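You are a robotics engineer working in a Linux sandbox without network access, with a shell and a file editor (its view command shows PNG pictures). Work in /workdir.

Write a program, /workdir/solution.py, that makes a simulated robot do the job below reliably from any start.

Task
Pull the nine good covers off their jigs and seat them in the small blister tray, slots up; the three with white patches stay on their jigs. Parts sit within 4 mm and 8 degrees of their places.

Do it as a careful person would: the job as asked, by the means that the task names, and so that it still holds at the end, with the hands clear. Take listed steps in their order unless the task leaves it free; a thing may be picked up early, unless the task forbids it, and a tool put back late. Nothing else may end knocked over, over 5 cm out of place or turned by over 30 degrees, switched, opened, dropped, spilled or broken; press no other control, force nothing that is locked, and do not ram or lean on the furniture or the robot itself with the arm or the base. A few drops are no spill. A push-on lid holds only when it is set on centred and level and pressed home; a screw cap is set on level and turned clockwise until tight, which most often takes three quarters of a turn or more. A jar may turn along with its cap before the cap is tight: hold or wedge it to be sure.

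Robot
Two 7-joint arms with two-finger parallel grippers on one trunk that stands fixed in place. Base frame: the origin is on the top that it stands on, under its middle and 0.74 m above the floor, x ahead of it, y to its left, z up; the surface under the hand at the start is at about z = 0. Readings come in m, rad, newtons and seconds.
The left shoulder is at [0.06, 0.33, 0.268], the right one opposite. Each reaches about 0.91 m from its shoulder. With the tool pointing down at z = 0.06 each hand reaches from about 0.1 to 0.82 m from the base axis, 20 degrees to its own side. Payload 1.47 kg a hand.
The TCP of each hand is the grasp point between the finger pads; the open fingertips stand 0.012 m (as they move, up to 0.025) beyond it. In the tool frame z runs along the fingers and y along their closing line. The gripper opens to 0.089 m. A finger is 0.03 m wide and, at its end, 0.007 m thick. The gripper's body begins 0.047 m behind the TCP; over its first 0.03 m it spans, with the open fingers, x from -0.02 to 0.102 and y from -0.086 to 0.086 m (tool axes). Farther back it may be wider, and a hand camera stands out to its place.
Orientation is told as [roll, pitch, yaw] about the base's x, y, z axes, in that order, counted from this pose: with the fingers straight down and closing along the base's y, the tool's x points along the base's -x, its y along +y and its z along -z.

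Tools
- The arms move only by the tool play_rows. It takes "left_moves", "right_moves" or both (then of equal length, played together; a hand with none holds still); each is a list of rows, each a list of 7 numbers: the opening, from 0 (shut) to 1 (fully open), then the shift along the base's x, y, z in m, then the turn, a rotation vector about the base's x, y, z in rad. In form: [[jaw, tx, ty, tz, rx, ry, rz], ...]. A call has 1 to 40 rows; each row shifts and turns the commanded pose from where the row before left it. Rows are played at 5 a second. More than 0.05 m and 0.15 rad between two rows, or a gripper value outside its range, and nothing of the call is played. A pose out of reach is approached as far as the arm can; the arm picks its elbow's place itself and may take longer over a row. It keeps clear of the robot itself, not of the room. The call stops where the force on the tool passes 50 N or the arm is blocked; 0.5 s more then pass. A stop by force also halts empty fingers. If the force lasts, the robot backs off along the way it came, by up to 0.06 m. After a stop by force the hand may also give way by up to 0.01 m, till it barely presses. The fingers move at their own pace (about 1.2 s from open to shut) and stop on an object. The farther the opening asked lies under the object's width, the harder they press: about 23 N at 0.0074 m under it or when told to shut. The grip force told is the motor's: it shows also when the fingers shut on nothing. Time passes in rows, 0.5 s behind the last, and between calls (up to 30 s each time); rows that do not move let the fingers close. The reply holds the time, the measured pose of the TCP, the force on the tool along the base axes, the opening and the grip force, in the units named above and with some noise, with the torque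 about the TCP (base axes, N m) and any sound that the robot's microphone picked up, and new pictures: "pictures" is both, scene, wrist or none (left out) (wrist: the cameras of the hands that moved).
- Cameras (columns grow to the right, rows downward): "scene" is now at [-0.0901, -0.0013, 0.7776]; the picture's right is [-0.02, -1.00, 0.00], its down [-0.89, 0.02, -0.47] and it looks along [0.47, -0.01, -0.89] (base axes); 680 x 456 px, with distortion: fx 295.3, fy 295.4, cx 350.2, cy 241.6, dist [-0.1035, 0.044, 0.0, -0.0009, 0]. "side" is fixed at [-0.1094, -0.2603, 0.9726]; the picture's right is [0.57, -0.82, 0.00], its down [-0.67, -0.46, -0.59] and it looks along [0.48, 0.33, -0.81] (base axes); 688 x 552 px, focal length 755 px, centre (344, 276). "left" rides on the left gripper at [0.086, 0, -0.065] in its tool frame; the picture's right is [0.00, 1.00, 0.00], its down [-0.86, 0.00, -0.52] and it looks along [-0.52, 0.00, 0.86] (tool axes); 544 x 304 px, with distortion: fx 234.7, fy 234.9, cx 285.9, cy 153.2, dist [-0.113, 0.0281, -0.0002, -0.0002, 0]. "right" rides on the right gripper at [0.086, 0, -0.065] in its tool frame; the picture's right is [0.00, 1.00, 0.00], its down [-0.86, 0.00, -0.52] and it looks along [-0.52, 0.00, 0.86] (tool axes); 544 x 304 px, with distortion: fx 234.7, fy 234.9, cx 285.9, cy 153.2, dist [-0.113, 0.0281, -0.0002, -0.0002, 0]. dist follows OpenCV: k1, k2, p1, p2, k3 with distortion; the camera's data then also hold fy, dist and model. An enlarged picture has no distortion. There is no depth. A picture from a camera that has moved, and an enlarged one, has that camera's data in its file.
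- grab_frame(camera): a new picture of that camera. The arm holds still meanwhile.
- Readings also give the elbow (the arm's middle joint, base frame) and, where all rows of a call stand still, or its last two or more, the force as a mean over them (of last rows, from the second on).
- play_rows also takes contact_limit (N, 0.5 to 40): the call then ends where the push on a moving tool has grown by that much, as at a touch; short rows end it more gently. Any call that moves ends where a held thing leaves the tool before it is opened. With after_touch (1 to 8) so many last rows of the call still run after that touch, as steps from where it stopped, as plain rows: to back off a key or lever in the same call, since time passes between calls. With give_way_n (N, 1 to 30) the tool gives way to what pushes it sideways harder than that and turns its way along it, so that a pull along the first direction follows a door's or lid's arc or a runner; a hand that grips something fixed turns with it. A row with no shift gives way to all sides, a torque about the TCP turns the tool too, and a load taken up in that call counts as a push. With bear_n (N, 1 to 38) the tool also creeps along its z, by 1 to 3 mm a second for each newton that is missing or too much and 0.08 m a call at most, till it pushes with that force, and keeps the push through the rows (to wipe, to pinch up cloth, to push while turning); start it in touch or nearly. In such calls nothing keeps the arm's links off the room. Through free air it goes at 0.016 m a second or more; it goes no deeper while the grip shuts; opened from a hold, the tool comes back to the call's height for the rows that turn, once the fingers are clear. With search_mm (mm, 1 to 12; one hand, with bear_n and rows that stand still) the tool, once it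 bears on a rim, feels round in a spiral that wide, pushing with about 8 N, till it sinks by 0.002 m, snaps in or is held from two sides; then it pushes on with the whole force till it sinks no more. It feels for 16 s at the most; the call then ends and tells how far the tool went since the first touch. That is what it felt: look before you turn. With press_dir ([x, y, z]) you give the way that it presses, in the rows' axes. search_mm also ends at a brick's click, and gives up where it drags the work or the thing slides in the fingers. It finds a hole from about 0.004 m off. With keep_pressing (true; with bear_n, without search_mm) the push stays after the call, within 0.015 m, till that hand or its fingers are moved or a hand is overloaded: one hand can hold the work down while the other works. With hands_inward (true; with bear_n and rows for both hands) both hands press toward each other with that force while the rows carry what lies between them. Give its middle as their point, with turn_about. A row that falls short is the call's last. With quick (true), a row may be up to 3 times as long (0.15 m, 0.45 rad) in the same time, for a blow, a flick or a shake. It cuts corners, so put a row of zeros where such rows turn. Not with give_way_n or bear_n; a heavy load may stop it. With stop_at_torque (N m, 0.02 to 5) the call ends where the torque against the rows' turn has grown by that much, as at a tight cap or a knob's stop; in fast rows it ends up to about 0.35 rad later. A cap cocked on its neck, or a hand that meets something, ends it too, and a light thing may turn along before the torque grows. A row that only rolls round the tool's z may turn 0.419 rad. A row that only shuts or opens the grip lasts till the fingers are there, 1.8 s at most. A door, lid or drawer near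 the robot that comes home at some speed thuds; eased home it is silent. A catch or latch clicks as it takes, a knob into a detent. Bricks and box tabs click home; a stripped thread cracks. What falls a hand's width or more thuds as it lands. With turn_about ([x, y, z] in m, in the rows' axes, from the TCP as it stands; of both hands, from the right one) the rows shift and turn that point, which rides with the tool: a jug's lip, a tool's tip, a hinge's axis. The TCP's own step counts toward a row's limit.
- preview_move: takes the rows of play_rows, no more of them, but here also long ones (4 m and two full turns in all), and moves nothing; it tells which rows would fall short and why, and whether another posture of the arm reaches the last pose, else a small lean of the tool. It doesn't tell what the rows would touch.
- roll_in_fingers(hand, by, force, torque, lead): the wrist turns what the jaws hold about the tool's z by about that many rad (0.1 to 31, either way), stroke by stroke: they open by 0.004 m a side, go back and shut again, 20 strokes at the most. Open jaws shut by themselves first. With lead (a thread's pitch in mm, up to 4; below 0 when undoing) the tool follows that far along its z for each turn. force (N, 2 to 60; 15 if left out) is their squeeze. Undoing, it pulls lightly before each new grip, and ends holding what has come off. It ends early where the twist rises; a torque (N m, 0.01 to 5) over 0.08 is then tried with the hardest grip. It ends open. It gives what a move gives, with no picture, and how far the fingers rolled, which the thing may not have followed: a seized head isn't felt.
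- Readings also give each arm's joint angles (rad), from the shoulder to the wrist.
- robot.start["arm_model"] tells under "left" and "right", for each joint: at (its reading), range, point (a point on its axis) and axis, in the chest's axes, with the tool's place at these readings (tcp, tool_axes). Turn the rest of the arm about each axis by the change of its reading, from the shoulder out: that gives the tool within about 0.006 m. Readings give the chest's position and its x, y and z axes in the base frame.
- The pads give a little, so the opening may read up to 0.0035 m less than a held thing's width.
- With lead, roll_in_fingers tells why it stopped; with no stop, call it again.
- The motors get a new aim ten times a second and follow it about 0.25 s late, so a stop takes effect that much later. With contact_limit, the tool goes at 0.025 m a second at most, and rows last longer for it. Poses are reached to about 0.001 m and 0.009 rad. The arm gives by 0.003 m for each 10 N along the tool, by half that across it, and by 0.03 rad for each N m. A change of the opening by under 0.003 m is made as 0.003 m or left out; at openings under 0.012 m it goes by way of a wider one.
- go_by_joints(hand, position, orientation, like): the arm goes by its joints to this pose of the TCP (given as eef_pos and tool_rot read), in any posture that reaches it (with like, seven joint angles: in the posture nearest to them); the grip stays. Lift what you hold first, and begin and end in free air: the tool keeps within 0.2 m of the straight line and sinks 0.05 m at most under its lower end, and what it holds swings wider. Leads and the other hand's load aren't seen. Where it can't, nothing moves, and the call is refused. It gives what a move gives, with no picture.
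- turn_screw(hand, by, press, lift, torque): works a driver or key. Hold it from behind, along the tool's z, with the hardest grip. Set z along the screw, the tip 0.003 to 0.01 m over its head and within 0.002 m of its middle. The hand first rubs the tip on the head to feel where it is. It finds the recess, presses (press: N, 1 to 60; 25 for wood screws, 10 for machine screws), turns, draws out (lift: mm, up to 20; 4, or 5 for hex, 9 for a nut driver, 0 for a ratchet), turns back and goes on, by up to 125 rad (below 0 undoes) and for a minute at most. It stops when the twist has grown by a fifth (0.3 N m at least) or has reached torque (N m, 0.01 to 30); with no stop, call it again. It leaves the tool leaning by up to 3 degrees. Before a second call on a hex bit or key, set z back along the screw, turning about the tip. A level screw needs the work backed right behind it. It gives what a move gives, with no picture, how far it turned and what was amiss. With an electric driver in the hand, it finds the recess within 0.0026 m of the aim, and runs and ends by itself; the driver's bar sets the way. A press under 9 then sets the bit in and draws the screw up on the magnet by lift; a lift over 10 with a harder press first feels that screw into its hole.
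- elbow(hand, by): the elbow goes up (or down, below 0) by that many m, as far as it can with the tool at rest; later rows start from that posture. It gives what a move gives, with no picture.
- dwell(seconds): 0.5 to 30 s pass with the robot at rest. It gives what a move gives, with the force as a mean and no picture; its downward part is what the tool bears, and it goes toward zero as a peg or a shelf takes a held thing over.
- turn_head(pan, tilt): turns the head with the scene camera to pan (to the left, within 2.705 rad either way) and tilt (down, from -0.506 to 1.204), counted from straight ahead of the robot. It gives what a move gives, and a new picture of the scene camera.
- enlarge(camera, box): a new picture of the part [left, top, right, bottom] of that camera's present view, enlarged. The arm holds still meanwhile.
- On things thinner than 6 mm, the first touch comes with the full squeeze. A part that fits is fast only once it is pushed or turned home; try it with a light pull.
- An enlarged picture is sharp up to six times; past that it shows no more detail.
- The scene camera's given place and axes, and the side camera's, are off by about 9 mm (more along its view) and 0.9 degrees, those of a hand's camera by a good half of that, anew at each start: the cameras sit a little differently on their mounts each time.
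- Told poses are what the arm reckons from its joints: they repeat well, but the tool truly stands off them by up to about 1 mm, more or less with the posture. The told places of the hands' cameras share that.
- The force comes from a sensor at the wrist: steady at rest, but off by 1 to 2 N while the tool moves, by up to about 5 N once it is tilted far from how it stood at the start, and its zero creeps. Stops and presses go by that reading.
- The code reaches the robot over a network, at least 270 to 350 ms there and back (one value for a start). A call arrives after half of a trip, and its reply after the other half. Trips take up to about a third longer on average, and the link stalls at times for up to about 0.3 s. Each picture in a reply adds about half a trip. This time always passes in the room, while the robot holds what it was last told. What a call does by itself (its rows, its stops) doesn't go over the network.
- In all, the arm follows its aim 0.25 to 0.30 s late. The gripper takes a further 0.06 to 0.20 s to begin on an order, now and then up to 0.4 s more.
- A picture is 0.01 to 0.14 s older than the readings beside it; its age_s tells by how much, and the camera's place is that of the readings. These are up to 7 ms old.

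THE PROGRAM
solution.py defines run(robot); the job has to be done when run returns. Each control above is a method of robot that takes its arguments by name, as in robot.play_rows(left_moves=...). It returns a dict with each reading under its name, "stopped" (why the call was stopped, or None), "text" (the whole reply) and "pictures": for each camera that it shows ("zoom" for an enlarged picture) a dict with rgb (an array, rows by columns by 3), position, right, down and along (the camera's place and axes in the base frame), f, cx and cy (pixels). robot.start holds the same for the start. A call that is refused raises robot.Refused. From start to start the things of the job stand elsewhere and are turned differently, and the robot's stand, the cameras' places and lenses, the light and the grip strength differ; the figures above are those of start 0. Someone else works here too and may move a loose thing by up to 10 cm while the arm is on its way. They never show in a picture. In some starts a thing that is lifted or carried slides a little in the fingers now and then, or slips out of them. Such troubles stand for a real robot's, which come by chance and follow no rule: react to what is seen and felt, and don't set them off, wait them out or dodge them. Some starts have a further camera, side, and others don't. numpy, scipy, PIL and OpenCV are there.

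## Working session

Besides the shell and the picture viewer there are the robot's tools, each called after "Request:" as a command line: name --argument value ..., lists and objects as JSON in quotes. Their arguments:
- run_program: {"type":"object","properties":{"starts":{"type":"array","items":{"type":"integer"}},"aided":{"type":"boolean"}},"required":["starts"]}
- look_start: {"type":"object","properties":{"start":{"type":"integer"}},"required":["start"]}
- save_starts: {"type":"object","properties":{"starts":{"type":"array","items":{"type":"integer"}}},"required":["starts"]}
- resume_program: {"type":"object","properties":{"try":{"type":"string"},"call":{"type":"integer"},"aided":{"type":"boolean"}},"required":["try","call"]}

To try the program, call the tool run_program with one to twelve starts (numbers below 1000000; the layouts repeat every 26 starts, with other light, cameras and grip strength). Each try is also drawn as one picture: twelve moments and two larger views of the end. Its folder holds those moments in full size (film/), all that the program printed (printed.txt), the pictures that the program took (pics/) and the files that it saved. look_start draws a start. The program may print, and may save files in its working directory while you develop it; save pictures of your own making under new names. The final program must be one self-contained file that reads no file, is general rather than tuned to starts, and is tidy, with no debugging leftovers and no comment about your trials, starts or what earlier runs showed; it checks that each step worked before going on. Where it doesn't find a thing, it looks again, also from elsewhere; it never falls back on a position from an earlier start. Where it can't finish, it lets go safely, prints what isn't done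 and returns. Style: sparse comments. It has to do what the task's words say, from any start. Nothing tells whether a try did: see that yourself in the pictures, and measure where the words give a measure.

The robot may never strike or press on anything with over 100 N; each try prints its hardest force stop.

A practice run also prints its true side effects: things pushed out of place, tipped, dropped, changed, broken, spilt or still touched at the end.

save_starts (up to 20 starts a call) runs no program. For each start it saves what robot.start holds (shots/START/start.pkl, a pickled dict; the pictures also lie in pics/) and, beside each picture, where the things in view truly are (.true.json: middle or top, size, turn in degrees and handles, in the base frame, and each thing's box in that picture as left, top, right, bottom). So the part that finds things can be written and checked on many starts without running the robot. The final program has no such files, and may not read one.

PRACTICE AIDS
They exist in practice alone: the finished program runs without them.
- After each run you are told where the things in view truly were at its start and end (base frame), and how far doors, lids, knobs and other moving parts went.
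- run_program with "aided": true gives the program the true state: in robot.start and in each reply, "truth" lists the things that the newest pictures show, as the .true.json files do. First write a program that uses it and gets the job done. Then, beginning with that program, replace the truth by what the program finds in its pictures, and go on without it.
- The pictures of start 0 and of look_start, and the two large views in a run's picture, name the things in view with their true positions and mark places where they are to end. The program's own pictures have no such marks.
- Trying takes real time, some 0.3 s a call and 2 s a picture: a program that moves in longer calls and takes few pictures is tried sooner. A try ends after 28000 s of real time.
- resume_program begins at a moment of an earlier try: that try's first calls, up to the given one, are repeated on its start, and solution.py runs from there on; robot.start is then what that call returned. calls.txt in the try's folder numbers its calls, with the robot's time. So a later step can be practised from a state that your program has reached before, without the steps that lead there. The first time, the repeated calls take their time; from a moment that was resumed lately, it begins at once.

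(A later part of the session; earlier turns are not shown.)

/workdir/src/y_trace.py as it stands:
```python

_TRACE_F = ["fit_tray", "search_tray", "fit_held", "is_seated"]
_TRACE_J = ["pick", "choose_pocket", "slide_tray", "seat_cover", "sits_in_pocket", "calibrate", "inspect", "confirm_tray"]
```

```bash
cd /workdir && cat build.sh && wc -l src/*.py && cat src/c_arm.py
```

```text
#!/bin/bash
# usage: build.sh [dev [extra.py]]
cd /workdir
cat src/a_*.py $(ls src/b_*.py 2>/dev/null) src/c_*.py src/d_*.py > solution.py
if [ "$1" = dev ]; then [ -n "$2" ] && cat $2 >> solution.py; cat src/y_trace.py src/z_dev.py >> solution.py; fi
python3 -m py_compile solution.py
  308 src/a_vision.py
   97 src/b_cover.py
  149 src/c_arm.py
  497 src/d_job.py
    3 src/y_trace.py
   63 src/z_dev.py
 1117 total


# ---------------------------------------------------------------- arms

class Trouble(Exception):
    """A step did not work out."""


class Dropped(Trouble):
    """The held cover has left the fingers."""


class Unfinished(Exception):
    """The job cannot be carried on."""


def attitude(pose):
    return Rot.from_euler("xyz", [0, pose[4], pose[3]])


def hand_pose(xy, z, yaw, pitch=0.0):
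    return np.array([xy[0], xy[1], z, yaw, pitch], float)


def raised(pose, z):
    return hand_pose(pose, z, pose[3], pose[4])


def looking_at(target, yaw, pitch, distance):
    """The hand pose that puts the target in the middle of its camera's picture."""
    along = np.array([np.sin(CAMERA_TILT), 0, -np.cos(CAMERA_TILT)])
    pose = np.r_[target, yaw, pitch]
    pose[:3] -= attitude(pose).apply(CAMERA_AT + distance * along)
    return pose


class Arm:
    FULL_OPENING = 0.089

    def __init__(self, robot, name):
        self.robot, self.name = robot, name
        self.shoulder = np.array(robot.start["arm_model"][name]["point"][0][:2])
        self.easy_yaw = SIDE[name] * np.pi / 2
        self.pose = np.zeros(5)
        self.jaw, self.holding, self.mount, self.picture = 1.0, False, None, None
        self.note(robot.start)
        told = View(robot.start["pictures"][name])
        self.camera = self.rot.inv().apply(np.r_[[told.at - self.pose[:3]], told.axes.T])

    def note(self, reply):
        roll, pitch, yaw = reply[self.name + "_tool_rot"]
        self.rot = Rot.from_euler("xyz", [roll, pitch, yaw])
        yaw += 2 * np.pi * np.round((self.pose[3] - yaw) / (2 * np.pi))
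        self.pose = np.r_[reply[self.name + "_eef_pos"], yaw, pitch]
        self.opening = reply[self.name + "_opening"]

    def yaws(self, yaw, period=np.pi):
        """The hand's yaws that match this one, the easiest first."""
        nearest = yaw + period * np.round((self.easy_yaw - yaw) / period)
        options = [y for y in nearest + period * np.arange(-2, 3) if abs(y - self.easy_yaw) < 2.9]
        return sorted(options, key=lambda y: abs(y - self.easy_yaw))

    def _rows(self, path, step, turn):
        rows, last, rot = [], self.pose, self.rot
        for goal in path:
            count = int(max(np.linalg.norm((goal - last)[:3]) / step, np.linalg.norm((goal - last)[3:]) / turn)) + 1
            for pose in np.linspace(last, goal, count + 1)[1:]:
                row = [self.jaw, *(pose - last)[:3], *(attitude(pose) * rot.inv()).as_rotvec()]
                rows.append(([float(value) for value in row], pose))
                last, rot = pose, attitude(pose)
        return rows

    def reaches(self, *path):
        rows = [row for row, _ in self._rows(path, 0.4, 0.8)]
        try:
            return "fall short" not in self.robot.preview_move(**{self.name + "_moves": rows})["text"]
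        except self.robot.Refused:
            return False

    def _play(self, rows, **options):
        reply = self.robot.play_rows(**{self.name + "_moves": rows}, **options)
        self.note(reply)
        self.picture = reply["pictures"].get(self.name)
        return reply

    def _rest(self, count=1):
        return [[self.jaw] + [0.0] * 6] * count

    def move(self, *path, step=0.035, look=False, touch=None):
        """Follows the path. With `touch` (N) a contact may end it, and then the result is True."""
        rows, options = self._rows(path, step, 0.12), {"contact_limit": touch} if touch else {}
        while rows:
            batch, rows = rows[:38], rows[38:]
            self.pose[3] = (self.pose[3] + batch[-1][1][3]) / 2
            final = look and not rows
            reply = self._play([row for row, _ in batch] + self._rest(int(final)),
                               pictures="wrist" if final else "none", **options)
            if self.holding and (reply["stopped"] or self.opening < 0.018):
                self.check_hold(bool(reply["stopped"]) and not touch)
            if reply["stopped"] and touch:
                return True
            if reply["stopped"]:
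                raise Trouble(f"the {self.name} arm was stopped: {reply['stopped']}")
        if np.linalg.norm((self.pose - path[-1])[:3]) > 0.012 or abs(self.pose[3] - path[-1][3]) > 0.1:
            raise Trouble(f"the {self.name} hand fell short of its aim")
        return False

    def touch_down(self, goal, step, force, enough=0.002):
        """Goes gently to the goal, and once more if a touch ends that early; True if it got near enough."""
        for _ in range(2):
            if not self.move(goal, step=step, touch=force) or np.linalg.norm((self.pose - goal)[:3]) < enough:
                return True
        return False

    def check_hold(self, wait):
        if wait:
            self._play(self._rest(3), pictures="none")
        if self.opening < 0.018:
            self.holding = False
            raise Dropped("a cover slipped from the fingers")

    def settle(self, goal):
        """Takes out what is left of the error after a move."""
        for _ in range(2):
            if apart(self.pose, goal) > 0.001 or abs(self.pose[3] - goal[3]) > 0.015:
                self.move((self.pose + 3 * goal) / 4)

    def set_opening(self, opening):
        self.jaw = float(np.clip(opening / self.FULL_OPENING, 0, 1))

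    def open(self, opening):
        self.holding = False
        self.set_opening(opening)
        self._play(self._rest(2), pictures="none")

    def close(self, width):
        """Shuts the fingers; True if they hold something of about that width."""
        self.jaw = 0.0
        self._play(self._rest(2), pictures="none")
        self.holding = abs(self.opening - width) < 0.005
        return self.holding

    def view(self, own=False):
        """What the hand's camera sees now, in the base frame or in the hand's own."""
        if self.picture is None:
            self.picture = self.robot.grab_frame(camera=self.name)["pictures"][self.name]
        at, right, down, along = self.camera if own else self.rot.apply(self.camera)
        picture = dict(self.picture, position=at if own else at + self.pose[:3], right=right, down=down, along=along)
        return View(picture, np.zeros(6) if self.mount is None else self.mount)
```

```bash
cd /workdir && cat src/d_job.py | head -420
```

```text
# ---------------------------------------------------------------- room to work in

TRAVEL, PARKED = 0.205, 0.36
ABOVE_BACK = 0.005
PICK_OPENING, POCKET_OPENING = 0.045, 0.033
HAND_PLAN = np.array([[0.0, 0.036, 0.054], [0.0, 0.015, 0.068], [0.025, 0.085, 0.018]]) * (-1, 1, 1)
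COVER_OUTLINE = outline((-LENGTH / 2, -WIDTH / 2), (LENGTH / 2, WIDTH / 2))
TRAY_OUTLINE = outline(-TRAY_HALF, TRAY_HALF, 0.02)


def pocket_pose(tray, k):
    return np.r_[placed(POCKETS[k], tray), tray[2]]


def back_near(view, pose, z, radius):
    backs = [back for back in find_backs(view, z) if apart(back["pose"], pose) < radius]
    return min(backs, key=lambda back: apart(back["pose"], pose), default=None)


def is_seated(view, tray, k):
    back = back_near(view, pocket_pose(tray, k), SEAT_TOP, 0.004)
    return back is not None and abs(back["gap"] - SLOT_GAP) < 0.001 and abs(half_turn(back["pose"][2] - tray[2])) < 0.12


class Room:
    """The fixed things: mat, jigs and their plate, the arms' feet and the mast."""

    def __init__(self, view, shoulders):
        xs = np.arange(-0.6, 1.0, 0.01)
        grid = np.stack(np.meshgrid(xs, xs - 0.2, indexing="ij"), -1)
        mat = view.sample(mat_and_tray(view)[0].astype(np.float32), at_height(grid, 0.0), 0.0) > 0.5
        mat = cv2.morphologyEx(mat.astype(np.uint8), cv2.MORPH_OPEN, np.ones((4, 4), np.uint8)) > 0
        self.mat = cv2.convexHull(np.r_[grid[mat], shoulders].astype(np.float32))
        self.shoulders = np.array(shoulders)
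        self.unreached = []

    def set_jigs(self, poses):
        self.jigs = np.array(poses)
        self.heads = np.concatenate([placed(COVER_OUTLINE, pose) for pose in poses])
        centres = self.jigs[:, :2] - self.jigs[:, :2].mean(0)
        along = np.linalg.svd(centres)[2][0]
        self.plate = np.r_[self.jigs[:, :2].mean(0), np.arctan2(along[1], along[0])]
        self.plate_half = np.abs(turned(centres, -self.plate[2])).max(0) + (0.04, 0.03)

    def inside_mat(self, xy):
        return cv2.pointPolygonTest(self.mat, (float(xy[0]), float(xy[1])), True)

    def off_plate(self, points):
        return (np.abs(turned(points - self.plate[:2], -self.plate[2])) - self.plate_half).max(-1)

    def off_robot(self, points):
        feet = np.linalg.norm(np.asarray(points)[..., None, :] - self.shoulders, axis=-1).min(-1)
        return np.minimum(feet - 0.07, np.linalg.norm(points, axis=-1) - 0.06)

    def off_jigs(self, xy, yaw):
        """The gap between the jigs and a hand that goes straight down here."""
        heads = turned(self.heads - xy, -yaw)[:, None]
        return np.maximum(np.abs(heads[..., 0] - HAND_PLAN[:, 0]) - HAND_PLAN[:, 1],
                          np.abs(heads[..., 1]) - HAND_PLAN[:, 2]).min()

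    def slack(self, pose):
        """The room to spare for a hand that seats a cover at this pose."""
        xy = pose[:2]
        return min(np.linalg.norm(self.shoulders - xy, axis=1).min() - 0.17, np.linalg.norm(xy) - 0.11,
                   max(self.off_jigs(xy, pose[2]), self.off_jigs(xy, pose[2] + np.pi)) - 0.006,
                   *(apart(xy, spot) - 0.02 for spot in self.unreached))

    def tray_gap(self, tray):
        points = placed(TRAY_OUTLINE, tray)
        return min(self.off_plate(points).min(), self.off_robot(points).min(), 0.012)

    def can_slide(self, tray, goal, handle):
        return all(self.tray_gap(pose) > self.tray_gap(tray) - 0.002 and self.slack(pocket_pose(pose, handle)) > 0
                   for pose in np.linspace(goal, tray, 4, endpoint=False))

    def better_place(self, tray, empty, handle):
        """The nearest tray pose with room at all empty pockets that it can be slid to by `handle`."""
        steps = np.arange(-0.14, 0.141, 0.005)
        moves = np.array(list(itertools.product(steps, steps, np.radians([0, -12, 12, -24, 24]))))
        for goal in tray + moves[np.argsort(np.hypot(moves[:, 0], moves[:, 1]) + 0.25 * np.abs(moves[:, 2]))]:
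            if all(self.slack(pocket_pose(goal, k)) > 0.009 for k in empty) and self.can_slide(tray, goal, handle):
                return goal
        return None


# ---------------------------------------------------------------- the job

class Job:
    def __init__(self, robot):
        self.robot = robot
        self.arms = {name: Arm(robot, name) for name in SIDE}
        self.arm = None
        self.scene_mount = np.zeros(6)
        self.room = Room(View(robot.start["pictures"]["scene"]), [arm.shoulder for arm in self.arms.values()])
        self.tray, self.top = None, JIG_TOP
        self.waiting, self.loose, self.filled = [], [], set()
        self.held, self.misses, self.slid = np.zeros(6), 0, np.zeros(3)

    # -------- looking around

    def scene(self):
        return View(self.robot.grab_frame(camera="scene")["pictures"]["scene"], self.scene_mount)

    def scene_backs(self, view):
        """Enlarges the orange parts of the scene picture; gives the enlargements that show covers."""
        mask = cv2.morphologyEx(is_orange(view.smooth(0.8)).astype(np.uint8), cv2.MORPH_OPEN, np.ones((4, 4), np.uint8))
        blobs = cv2.connectedComponentsWithStats(mask)[3][1:]
        blobs = blobs[np.linalg.norm(view.on_plane(blobs, JIG_TOP), axis=1) < 0.65]
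        size, limit = np.array([170, 114]), np.array(view.rgb.shape[1::-1])
        zooms = []
        while len(blobs) and len(zooms) < 5:
            corners = np.array(list(itertools.product(blobs[:, 0] - 22, blobs[:, 1] - 22)))
            inside = (np.abs(blobs - corners[:, None] - size / 2) <= size / 2 - 21).all(-1)
            taken = inside[inside.sum(1).argmax()]
            middle = (blobs[taken].min(0) + blobs[taken].max(0)) / 2
            corner = np.clip(middle - size / 2, 0, limit - size).astype(int)
            reply = self.robot.enlarge(camera="scene", box=[int(x) for x in (*corner, *(corner + size))])
            zooms.append(View(reply["pictures"]["zoom"]))
            zooms[-1].backs = find_backs(zooms[-1], JIG_TOP, 0.003)
            blobs = blobs[~taken]
        return [zoom for zoom in zooms if zoom.backs]

    def survey(self):
        view = View(self.robot.start["pictures"]["scene"])
        zooms = self.scene_backs(view)
        rough = group_sightings(zooms, JIG_TOP, [])[0]
        if len(rough) < 4:
            raise Trouble("the covers were not found")
        self.room.set_jigs(rough)
        score, tray = search_tray(view)
        self.tray = tray if score > 0.5 else None

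        def strain(arm):
            own = np.linalg.norm(self.room.jigs[:, :2] - arm.shoulder, axis=1)
            other = np.linalg.norm(self.room.jigs[:, :2] - arm.shoulder * (1, -1), axis=1)
            return own.max() + np.sum(other < 0.2)

        self.take_arm(min(self.arms.values(), key=strain))
        self.calibrate_scene(zooms)

    def calibrate_scene(self, zooms):
        seen = np.array([back["pose"][:2] for zoom in zooms for back in zoom.backs])
        jigs = cKDTree(self.room.jigs[:, :2])
        shifts = [jig - seen[0] for jig in jigs.data if apart(jig, seen[0]) < 0.055] + [np.zeros(2)]
        shift = min(shifts, key=lambda s: np.median(jigs.query(seen + s)[0]))
        _, sightings = group_sightings(zooms, self.top, self.room.jigs - np.r_[shift, 0])
        sightings = [s for s in sightings if s[1] < len(self.room.jigs)]
        if len(sightings) >= 4:
            self.scene_mount = adjust(zooms, self.room.jigs, sightings, self.top)[0]
            if self.tray is not None:
                self.tray[:2] += shift

    def calibrate(self):
        """Looks at the jigs from several sides, to place both the hand's camera and the covers."""
        arm, room = self.arm, self.room
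        first = all(other.mount is None for other in self.arms.values())
        reach = room.plate_half[0] - 0.04
        stops = [(-0.5, -1.4, 0.4), (0.5, -1.4, 0.4), (0.5, 0.0, 0.45), (-0.5, 0.0, 0.0), (0.0, 1.3, 0.0)]
        spare = [(along, turn, pitch) for turn, pitch in ((-1.4, 0.2), (0.0, 0.3), (0.8, 0.2))
                 for along in (0.9, 0.0, -0.9, 1.3, -1.3)]
        views = []
        for index, (along, turn, pitch) in enumerate(stops + spare):
            target = np.r_[placed((along * reach, 0), room.plate), JIG_TOP]
            pose = looking_at(target, arm.easy_yaw + SIDE[arm.name] * turn, pitch, 0.24)
            if self.travel(pose, look=True):
                views.append(arm.view())
                views[-1].backs = find_backs(views[-1], JIG_TOP)
            if index < len(stops) - 1 or sum(len(view.backs) > 1 for view in views) < 4:
                continue
            poses, sightings = group_sightings(views, JIG_TOP, [] if first else room.jigs)
            mount, top, poses, errors = adjust(views, poses, sightings)
            sound = [s for s, error in zip(sightings, errors) if error < 1.2]
            whites = [[white for _, k, _, white in sound if k == i] for i in range(len(poses))]
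            found = [i for i in range(len(poses)) if len(whites[i]) > 1]
            if len(sound) > 0.8 * len(sightings) and (len(found) >= COVERS or not first):
                break
        else:
            if len(views) < 4 or not found:
                raise Trouble(f"the {arm.name} hand's camera did not see the covers")
        arm.mount = mount
        if first:
            found = sorted(found, key=lambda i: -len(whites[i]))[:COVERS]
            room.set_jigs(poses[found])
            self.top = top
            good = sorted(found, key=lambda i: np.median(whites[i]))[:GOOD]
            self.waiting = [dict(pose=poses[i], tries=0) for i in good if np.median(whites[i]) < 0.25]

    def locate_tray(self):
        """Measures the tray from above, and searches for it where it is not at its last place."""
        arm = self.arm
        for attempt in range(6):
            if self.tray is None or attempt % 2 == 0 < attempt:
                self.travel(self.hub(0.3, 0.06 * (attempt - 2)))
                self.accept_tray(*search_tray(self.scene()))
            if self.tray is None:
                continue
            yaws = arm.yaws(self.tray[2])
            poses = [hand_pose(self.tray[:2] - back * heading(y), TRAVEL, y, pitch)
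                     for back, pitch in ((0.0, 0.35), (0.04, 0.2), (0.07, 0.0), (-0.03, 0.5)) for y in yaws]
            if not any(self.travel(pose, look=True) for pose in poses):
                continue
            view = arm.view()
            tray, (ends, sides) = fit_tray(view, self.tray)
            if ends < 0.06 or sides < 0.15:
                self.accept_tray(*search_tray(view))
                tray, (ends, sides) = fit_tray(view, self.tray)
            if ends >= 0.06 and sides >= 0.15:
                near, self.tray = apart(tray, self.tray) < 0.03 and apart(tray, arm.pose) < 0.09, tray
                if near:
                    return view
        raise Trouble("the tray was not found")

    def accept_tray(self, score, tray):
        if score > 0.3:
            if self.tray is not None:
                tray[2] = self.tray[2] + half_turn(tray[2] - self.tray[2])
            self.tray = tray

    # -------- getting about

    def hub(self, z=TRAVEL, along=0.0):
        """A pose over the middle of the plate, well away from the robot and the walls."""
        return hand_pose(placed((along, 0), self.room.plate), z, self.arm.easy_yaw)

    def route(self, goal, *onward):
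        """A way to the goal above the jigs from which the onward poses can be reached too."""
        arm = self.arm
        up = [raised(arm.pose, TRAVEL)] if arm.pose[2] < TRAVEL - 0.005 else []
        last = [raised(goal, TRAVEL), goal] if goal[2] < TRAVEL else [goal]
        for via in ([], [self.hub(max(TRAVEL, goal[2]))]):
            if arm.reaches(*up, *via, *last, *onward):
                return up + via + last
        return None

    def travel(self, goal, *onward, look=False):
        path = self.route(goal, *onward)
        if path is not None:
            self.arm.move(*path, look=look)
        return path is not None

    def park(self, arm):
        """Takes a hand out of the way, to a place that is still over the mat."""
        work = self.room.jigs[:, :2] if self.tray is None else np.r_[self.room.jigs[:, :2], [self.tray[:2]]]
        spots = [(arm.shoulder + 0.3 * heading(a), a) for a in SIDE[arm.name] * np.radians(np.arange(-40, 41, 10))]
        spots = [spot for spot in spots if self.room.inside_mat(spot[0]) > 0.11]
        up = hand_pose(arm.pose, max(PARKED, arm.pose[2]), arm.pose[3])
        for xy, angle in sorted(spots, key=lambda spot: -np.linalg.norm(work - spot[0], axis=1).min()):
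            goal = hand_pose(xy, PARKED, angle / 2)
            if arm.reaches(up, goal):
                arm.move(up, goal, step=0.03)
                return
        arm.move(up)

    def take_arm(self, arm):
        for other in self.arms.values():
            if other is not arm:
                self.park(other)
        self.arm = arm
        if arm.mount is None:
            self.calibrate()

    # -------- taking a cover

    def pick(self, pose, top, opening=PICK_OPENING, above=ABOVE_BACK):
        """Grips the upright cover at this pose; None if the hand cannot get there."""
        arm = self.arm
        arm.set_opening(opening)
        for yaw in arm.yaws(pose[2]):
            grip = hand_pose(pose, top + above, yaw)
            if (top > 0.1 or self.room.off_jigs(pose[:2], yaw) > 0.004) and self.travel(
                    raised(grip, grip[2] + 0.045), grip, look=True):
                break
        else:
            return None
        back = back_near(arm.view(), pose, top, 0.015)
        if back is None:
            return False
        grip = hand_pose(back["pose"], grip[2], yaw + half_turn(back["pose"][2] - yaw))
        arm.move(raised(grip, grip[2] + 0.022))
        arm.settle(raised(grip, grip[2] + 0.022))
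        if not (arm.touch_down(grip, 0.005, 4) and arm.close(WIDTH)):
            arm.open(opening)
            arm.move(raised(arm.pose, grip[2] + 0.045), step=0.012)
            return False
        self.held, self.misses = np.array([0, 0, top - arm.pose[2], 0, 0, 0]), 0
        return True

    def pull_cover(self):
        arm = self.arm
        for cover in sorted(self.waiting, key=lambda cover: (cover["tries"], apart(cover["pose"], self.tray))):
            gripped = self.pick(cover["pose"], self.top)
            if gripped is None:
                continue
            cover["tries"] += 1
            if gripped:
                try:
                    arm.move(raised(arm.pose, arm.pose[2] + 0.034), step=0.006)
                except Dropped:
                    arm.open(PICK_OPENING)
                    arm.move(raised(arm.pose, self.top + 0.05), step=0.012, look=True)
            if arm.holding or cover["tries"] > 3 or back_near(arm.view(), cover["pose"], self.top, 0.015) is None:
                self.waiting = [other for other in self.waiting if other is not cover]
                self.loose += [] if arm.holding else [cover["pose"][:2]]
            return
        self.change_arm()

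    def change_arm(self):
        self.take_arm(next(other for other in self.arms.values() if other is not self.arm))
        self.room.unreached.clear()

    # -------- seating it

    def measure_held(self, only_if_moved=False):
        view = self.arm.view(own=True)
        slots = held_slots(view, self.held)
        if slots is None or only_if_moved and np.abs(view.project(posed(SLOTS, self.held)) - slots).max() < 1.5:
            return
        pose = fit_held(view, slots, self.held)
        if pose is not None:
            self.held = pose

    def holding_at(self, pose, top, yaw):
        """The hand pose, near this yaw, that has the held cover level at this pose."""
        hand = hand_pose(pose, top, yaw + half_turn(pose[2] - self.held[5] - yaw), -self.held[4])
        hand[:3] -= attitude(hand).apply(self.held[:3])
        return hand

    def empty_pockets(self):
        return [k for k in range(len(POCKETS)) if k not in self.filled]

    def has_room(self, k):
        return self.room.slack(pocket_pose(self.tray, k)) > 0

    def choose_pocket(self):
        """An empty pocket and the hand pose for it; the middle one first if the tray has to be slid."""
        empty = self.empty_pockets()
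        usable = [k for k in empty if self.has_room(k)]
        if len(usable) < len(empty):
            usable.sort(key=lambda k: np.linalg.norm(POCKETS[k]))
        skip = self.misses // 3 % max(len(usable), 1)
        for k in usable[skip:] + usable[:skip]:
            for yaw in self.arm.yaws(self.tray[2]):
                seat = self.holding_at(pocket_pose(self.tray, k), SEAT_TOP, yaw)
                if self.room.off_jigs(seat[:2], seat[3]) > 0.005 and self.travel(
                        raised(seat, seat[2] + HEIGHT + 0.018), seat, look=True):
                    return k, seat
            self.room.unreached.append(pocket_pose(self.tray, k))
        return None, None

    def confirm_tray(self):
        """Checks, and refines, the tray's pose from close above it."""
        tray, (ends, sides) = fit_tray(self.arm.view(), self.tray, 0.004)
        shift = turned(tray[:2] - self.tray[:2], -tray[2]) * (ends > 0.05, 1)
        if sides < 0.08 or np.abs(shift).max() > 0.003 or abs(tray[2] - self.tray[2]) > 0.025:
            return False
        self.tray = np.r_[placed(shift, self.tray), (tray[2] + self.tray[2]) / 2]
        return True

    def sits_in_pocket(self, k):
        """Whether both ends of the held cover are down inside pocket k."""
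        self.measure_held(only_if_moved=True)
        feet = posed(np.array([(-0.031, 0, -HEIGHT), (0.031, 0, -HEIGHT)]), self.held)
        feet = self.arm.rot.apply(feet) + self.arm.pose[:3]
        return (TRAY_FLOOR - 0.003 < feet[:, 2].mean() and feet[:, 2].max() < TRAY_RIM - 0.005
                and apart(feet.mean(0), pocket_pose(self.tray, k)) < 0.004)

    def seat_cover(self):
        arm = self.arm
        k, seat = self.choose_pocket()
        if k is None:
            return self.set_aside()
        hover = arm.pose[2]
        self.measure_held()
        if not self.confirm_tray():
            self.misses += 1
            return self.locate_tray()
        seat = self.holding_at(pocket_pose(self.tray, k), SEAT_TOP, seat[3])
        seat[:2] += (0, 0.0015, -0.0015)[self.misses % 3] * heading(seat[3])
        entry = raised(seat, seat[2] + TRAY_RIM - TRAY_FLOOR + 0.006)
        arm.move(raised(seat, seat[2] + HEIGHT + 0.006), entry, step=0.012)
        arm.settle(entry)
        arm.touch_down(raised(seat, seat[2] - 0.004), 0.0015, 3, enough=0.008)
        if not self.sits_in_pocket(k):
            self.misses += 1
            arm.move(raised(arm.pose, hover), step=0.012)
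            return self.locate_tray()
        self.let_go(k)

    def let_go(self, k):
        """Leaves the cover in pocket k, and checks from above that it is seated."""
        arm = self.arm
        arm.open(POCKET_OPENING)
        arm.move(raised(arm.pose, arm.pose[2] + 0.02), step=0.007)
        arm.move(raised(arm.pose, arm.pose[2] + 0.03), look=True)
        self.filled.add(k)
        if not (self.confirm_tray() and is_seated(arm.view(), self.tray, k)):
            self.inspect()

    def inspect(self):
        """Looks over the tray; a cover that is not seated where it was left counts as loose."""
        view = self.locate_tray()
        for k in [k for k in self.filled if not is_seated(view, self.tray, k)]:
            pocket = pocket_pose(self.tray, k)
            for yaw, height in itertools.product(self.arm.yaws(pocket[2]), (0.09, TRAVEL)):
                if (height == TRAVEL or self.room.off_jigs(pocket[:2], yaw) > 0.005) and self.travel(
                        hand_pose(pocket, height, yaw), look=True) and is_seated(self.arm.view(), self.tray, k):
                    break
            else:
                self.filled.remove(k)
                self.loose.append(pocket[:2])

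    # -------- sliding the tray

    def slide_tray(self, plan):
        """Draws the tray by a seated cover to where `plan` says for that cover's pocket."""
        arm = self.arm
        for k in sorted(filter(self.has_room, self.filled), key=lambda k: np.linalg.norm(POCKETS[k])):
            start, goal = self.tray, plan(k)
```

```bash
cd /workdir && sed -n 420,500p src/d_job.py; cat src/y_trace.py src/z_dev.py; cat src/b_cover.py
```

```text
            start, goal = self.tray, plan(k)
            gripped = goal is not None and self.pick(pocket_pose(start, k), SEAT_TOP, POCKET_OPENING, 0.009)
            if not gripped:
                continue
            offset = arm.pose - hand_pose(pocket_pose(start, k), -0.001, start[2])
            path = [hand_pose(pocket_pose(tray, k), 0, tray[2]) + offset for tray in np.linspace(start, goal, 4)]
            if arm.reaches(*path):
                arm.move(*path, step=0.005, touch=8)
            self.tray = start + (goal - start) * apart(arm.pose, path[0]) / max(apart(path[-1], path[0]), 1e-3)
            arm.open(POCKET_OPENING)
            arm.move(raised(arm.pose, arm.pose[2] + 0.02), step=0.007)
            self.inspect()
            self.slid += self.tray - start
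            return True
        return False

    def make_room(self):
        empty = self.empty_pockets()
        return not all(map(self.has_room, empty)) and self.slide_tray(
            lambda k: self.room.better_place(self.tray, empty, k))

    def put_tray_back(self):
        goal = self.tray - self.slid
        return (np.hypot(*self.slid[:2]) > 0.035 or abs(self.slid[2]) > 0.3) and self.slide_tray(
            lambda k: goal if self.room.can_slide(self.tray, goal, k) else None)

    # -------- loose covers

    def set_aside(self):
        raise Unfinished("no pocket can be reached")

    def fetch_loose(self):
        print("LOOSE", self.loose.pop().round(3))
        self.travel(self.hub(0.33, -0.1))
        self.robot.enlarge(camera="scene", box=[220, 165, 440, 335])
        self.inspect()

    # -------- all of it

    def step(self):
        """Does the next thing that is due; False when nothing is left."""
        if self.arm.holding:
            self.seat_cover()
        elif self.loose:
            self.fetch_loose()
        elif self.waiting:
            if not self.make_room():
                self.pull_cover()
        elif not self.put_tray_back():
            self.inspect()
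            return bool(self.loose)
        return True

    def work(self):
        self.survey()
        self.locate_tray()
        for _ in range(40):
            try:
                if not self.step():
                    return
            except Dropped as trouble:
                print(trouble)
                self.loose.append(self.arm.pose[:2])
            except Trouble as trouble:
                print(trouble)

    def finish(self):
        self.travel(self.hub(0.3))


def run(robot):
    job = Job(robot)
    try:
        job.work()
    except (Trouble, Unfinished, robot.Refused) as trouble:
        print("Stopped:", trouble)
    job.finish()
    print(f"{len(job.filled)} of {GOOD} covers are seated")

_TRACE_F = ["fit_tray", "search_tray", "fit_held", "is_seated"]
_TRACE_J = ["pick", "choose_pocket", "slide_tray", "seat_cover", "sits_in_pocket", "calibrate", "inspect", "confirm_tray"]


import sys as _sys, io as _io, pickle as _pickle, traceback as _tb, functools as _ft
_LOG = []
_T = [0.0]
def _log(*a):
    _LOG.append("%7.1f " % _T[0] + " ".join(str(x) for x in a))
def _fmt(x):
    if callable(x): return "f"
    if isinstance(x, np.ndarray): return np.array2string(x, precision=4, suppress_small=True, max_line_width=300).replace("\n", "")
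    if isinstance(x, (float, np.floating)): return "%.4f" % x
    if isinstance(x, (tuple, list)): return "(" + ", ".join(_fmt(y) for y in x[:12]) + ")"
    if isinstance(x, dict): return "{" + ", ".join(f"{k}={_fmt(v)}" for k, v in x.items()) + "}"
    if isinstance(x, (int, bool, str, type(None), np.integer, np.bool_)): return str(x)
    return type(x).__name__
class _Proxy:
    def __init__(s, r): s._r = r; s.start = r.start; s.Refused = r.Refused; s.n = 0; s.seen = {}
    def __getattr__(s, name):
        f = getattr(s._r, name)
        def g(**kw):
            try: o = f(**kw)
            except s._r.Refused as e:
                _log("  REFUSED", name, e); raise
            s.n += 1
            _T[0] = o.get("t", _T[0])
            h = "left" if "left_moves" in kw else "right"
            if name == "play_rows":
                snd = [l for l in o["text"].split("\n") if "sound" in l.lower() or "heard" in l.lower()]
                _log("  #%d" % s.n, h[0], len(kw[h + "_moves"]), o[h + "_eef_pos"], o[h + "_tool_rot"], "F", o[h + "_force"], "op", o[h + "_opening"], "PIC" if o.get("pictures") else "", ("STOP " + o["stopped"]) if o["stopped"] else "", *snd)
            elif name == "preview_move":
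                if "fall short" in o["text"]: _log("  #%d" % s.n, "preview", o["text"][:170])
            else: _log("  #%d" % s.n, name, _fmt(kw))
            for t in o.get("truth") or []:
                if o.get("pictures") and ("tray" in t["name"] or ("cover" in t["name"] and t["centre"][2] != 0.124)):
                    key = (t["name"], tuple(t["centre"]), t["yaw"], t["tilt"])
                    if key not in s.seen:
                        s.seen[key] = 1; _log("      TRUE", t["name"], t["centre"], t["yaw"], "tilt", t["tilt"], t["foot_top_z"])
            return o
        return g
def _trace(owner, name):
    f = getattr(owner, name) if isinstance(owner, type) else owner[name]
    @_ft.wraps(f)
    def g(*a, **k):
        args = ", ".join(_fmt(x) for x in a[isinstance(owner, type):])
        try: r = f(*a, **k)
        except Exception as e:
            _log(name, "RAISED", type(e).__name__, e); raise
        _log(name + "(" + args + ") ->", _fmt(r)); return r
    if isinstance(owner, type): setattr(owner, name, g)
    else: owner[name] = g
for _n in _TRACE_F: _trace(globals(), _n)
for _n in _TRACE_J: _trace(Job, _n)
_run = run
_print = print
_SAID = []
def print(*a):
    _log("SAY", *a); _SAID.append(" ".join(str(x) for x in a)[:90])
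def run(robot):
    try: _run(_Proxy(robot))
    except Exception:
        _log(_tb.format_exc()); _SAID.append(_tb.format_exc()[-500:])
    open("log.txt", "w").write("\n".join(_LOG) + "\n")
    _print(" | ".join(_SAID)[-600:])


# ---------------------------------------------------------------- covers, by their outline

def cover_shape(arch=0.0138, curl_in=0.0052, curl_along=0.0044, foot=0.0056):
    """Points and normals on the outside of a cover's ends, about the middle of its back."""
    around, curl = np.meshgrid(np.linspace(0, np.pi / 2, 12), np.linspace(0, np.pi / 2, 7))
    x, inset = LENGTH / 2 - curl_along * (1 - np.sin(curl)), curl_in * (1 - np.cos(curl))
    cos, sin = np.abs(np.cos(around)), np.sin(around)
    back = [x, (WIDTH / 2 - inset) * cos ** 0.81, (arch - inset) * sin ** 0.81 - arch,
            np.sin(curl), np.cos(curl) * cos, np.cos(curl) * sin]
    feet = [np.minimum(x, LENGTH / 2 - foot * (1 - sin)), WIDTH / 2 - inset, foot * (1 - cos) - HEIGHT,
            np.sin(curl), np.cos(curl), 0 * x]
    quarter = np.concatenate([np.stack(part, -1).reshape(-1, 6) for part in (back, feet)])
    whole = np.concatenate([quarter * np.tile((i, j, 1), 2) for i in (-1, 1) for j in (-1, 1)])
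    return whole[:, :3], whole[:, 3:]


SHAPE, SHAPE_NORMALS = cover_shape()
SLOTS = slot_points(np.zeros(3), 0.0)
COMPASS = heading(np.radians(np.arange(0, 360, 7.5))).T


def posed(points, pose):
    """Points of a cover at the pose (x, y, z, roll, pitch, yaw)."""
    return Rot.from_euler("xyz", pose[3:]).apply(points) + pose[:3]


def orange_edge(view, window):
    """Edge points, finer than a pixel, of the orange within the window."""
    x, y, w, h = cv2.boundingRect(window.astype(np.uint8))
    if min(w, h) < 4:
        return np.zeros((0, 2))
    rgb = view.smooth(0.5)[y:y + h, x:x + w]
    orange = cv2.resize(rgb[..., 0] - 1.2 * rgb[..., 1], None, fx=4, fy=4, interpolation=cv2.INTER_CUBIC) > 4
    contours = cv2.findContours(orange.astype(np.uint8), cv2.RETR_LIST, cv2.CHAIN_APPROX_NONE)[0]
    points = np.concatenate([np.zeros((0, 1, 2))] + [c for c in contours if len(c) > 60])[:, 0]
    points = (points + 0.5) / 4 - 0.5 + (x, y)
    inner = cv2.erode(window.astype(np.uint8), np.ones((3, 3), np.uint8), borderValue=0)
    return points[inner[tuple(np.round(points[:, ::-1]).astype(int).T)] > 0]


def match_outline(view, edge, pose, radius):
    """Pairs the cover's outermost point in each direction with the outermost edge point near it."""
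    points = posed(SHAPE, pose)
    toward = view.at - points
    facing = np.sum((posed(SHAPE_NORMALS, pose) - pose[:3]) * toward, 1) > -0.15 * np.linalg.norm(toward, axis=1)
    pixels = view.project(points)
    picks = np.where(facing[:, None], pixels @ COMPASS.T, -np.inf).argmax(0)
    if not len(edge):
        return SHAPE[:0], COMPASS[:0], np.zeros(0)
    distance = np.linalg.norm(edge[:, None] - pixels[picks], axis=-1)
    extent = np.where(distance < radius, edge @ COMPASS.T, -np.inf)
    found = distance[extent.argmax(0), np.arange(len(COMPASS))] < 0.9 * radius
    return SHAPE[picks[found]], COMPASS[found], extent.max(0)[found]


def fit_cover(sights, pose, leeway, radii):
    """Fits the pose to (view, edge points, slot pixels) triples; also gives the misfits in pixels."""
    start = np.array(pose, float)
    for radius in radii:
        matches = [match_outline(view, edge, pose, radius) for view, edge, _ in sights]

        def misfit(pose):
            errors = [(pose - start) / leeway * 0.3]
            for (view, _, slots), (points, directions, extents) in zip(sights, matches):
                pixels = view.project(posed(np.r_[SLOTS, points], pose))
                errors.append(np.sum(pixels[2:] * directions, 1) - extents)
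                if slots is not None:
                    errors.append(3 * np.ravel(pixels[:2] - slots))
            return np.concatenate(errors)

        pose = least_squares(misfit, pose, x_scale=leeway, loss="soft_l1", f_scale=min(radius, 20) / 8 + 0.1,
                             max_nfev=20).x
    return pose, misfit(pose)[6:]


def held_slots(view, pose):
    """Pixels of the held cover's two slots, in a view in the hand's frame."""
    slots = [slot for slot in find_slots(view, pose[2]) if abs(slot["at"][1]) < 0.005 and abs(slot["across"][1]) > 0.9]
    pairs = [(a, b) for a, b in itertools.permutations(slots, 2) if 0.016 < b["at"][0] - a["at"][0] < 0.045]
    pair = min(pairs, key=lambda pair: abs(pair[0]["at"][0] + pair[1]["at"][0] - 2 * pose[0]), default=None)
    return pair and np.array([slot["pixel"] for slot in pair])


def fit_held(view, slots, pose):
    """The pose of the cover between the fingers; None if the picture leaves it unclear."""
    pose = np.r_[view.on_plane(slots, pose[2]).mean(0), pose[2], 0, pose[4], 0]
    window = np.zeros(view.rgb.shape[:2], np.uint8)
    for xs, ys, zs, inside in (((-0.06, 0.06), (-0.02, 0.02), (-0.06, 0.01), 1),
                               ((-0.016, 0.016), (0.0115, 0.04), (-0.025, 0.03), 0),
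                               ((-0.016, 0.016), (-0.0115, -0.04), (-0.025, 0.03), 0)):
        corners = view.project(np.array(list(itertools.product(xs, ys, zs))) + (0, pose[1], 0))
        cv2.fillConvexPoly(window, cv2.convexHull(corners.astype(np.int32)), inside)
    leeway = np.array([0.01, 0.003, 0.005, 0.01, 0.1, 0.01])
    pose, errors = fit_cover([(view, orange_edge(view, window), slots)], pose, leeway, (25, 10, 5, 3))
    return pose if np.sum(np.abs(errors) < 0.8) > 18 and np.abs(errors[-4:]).max() < 3.5 else None
```

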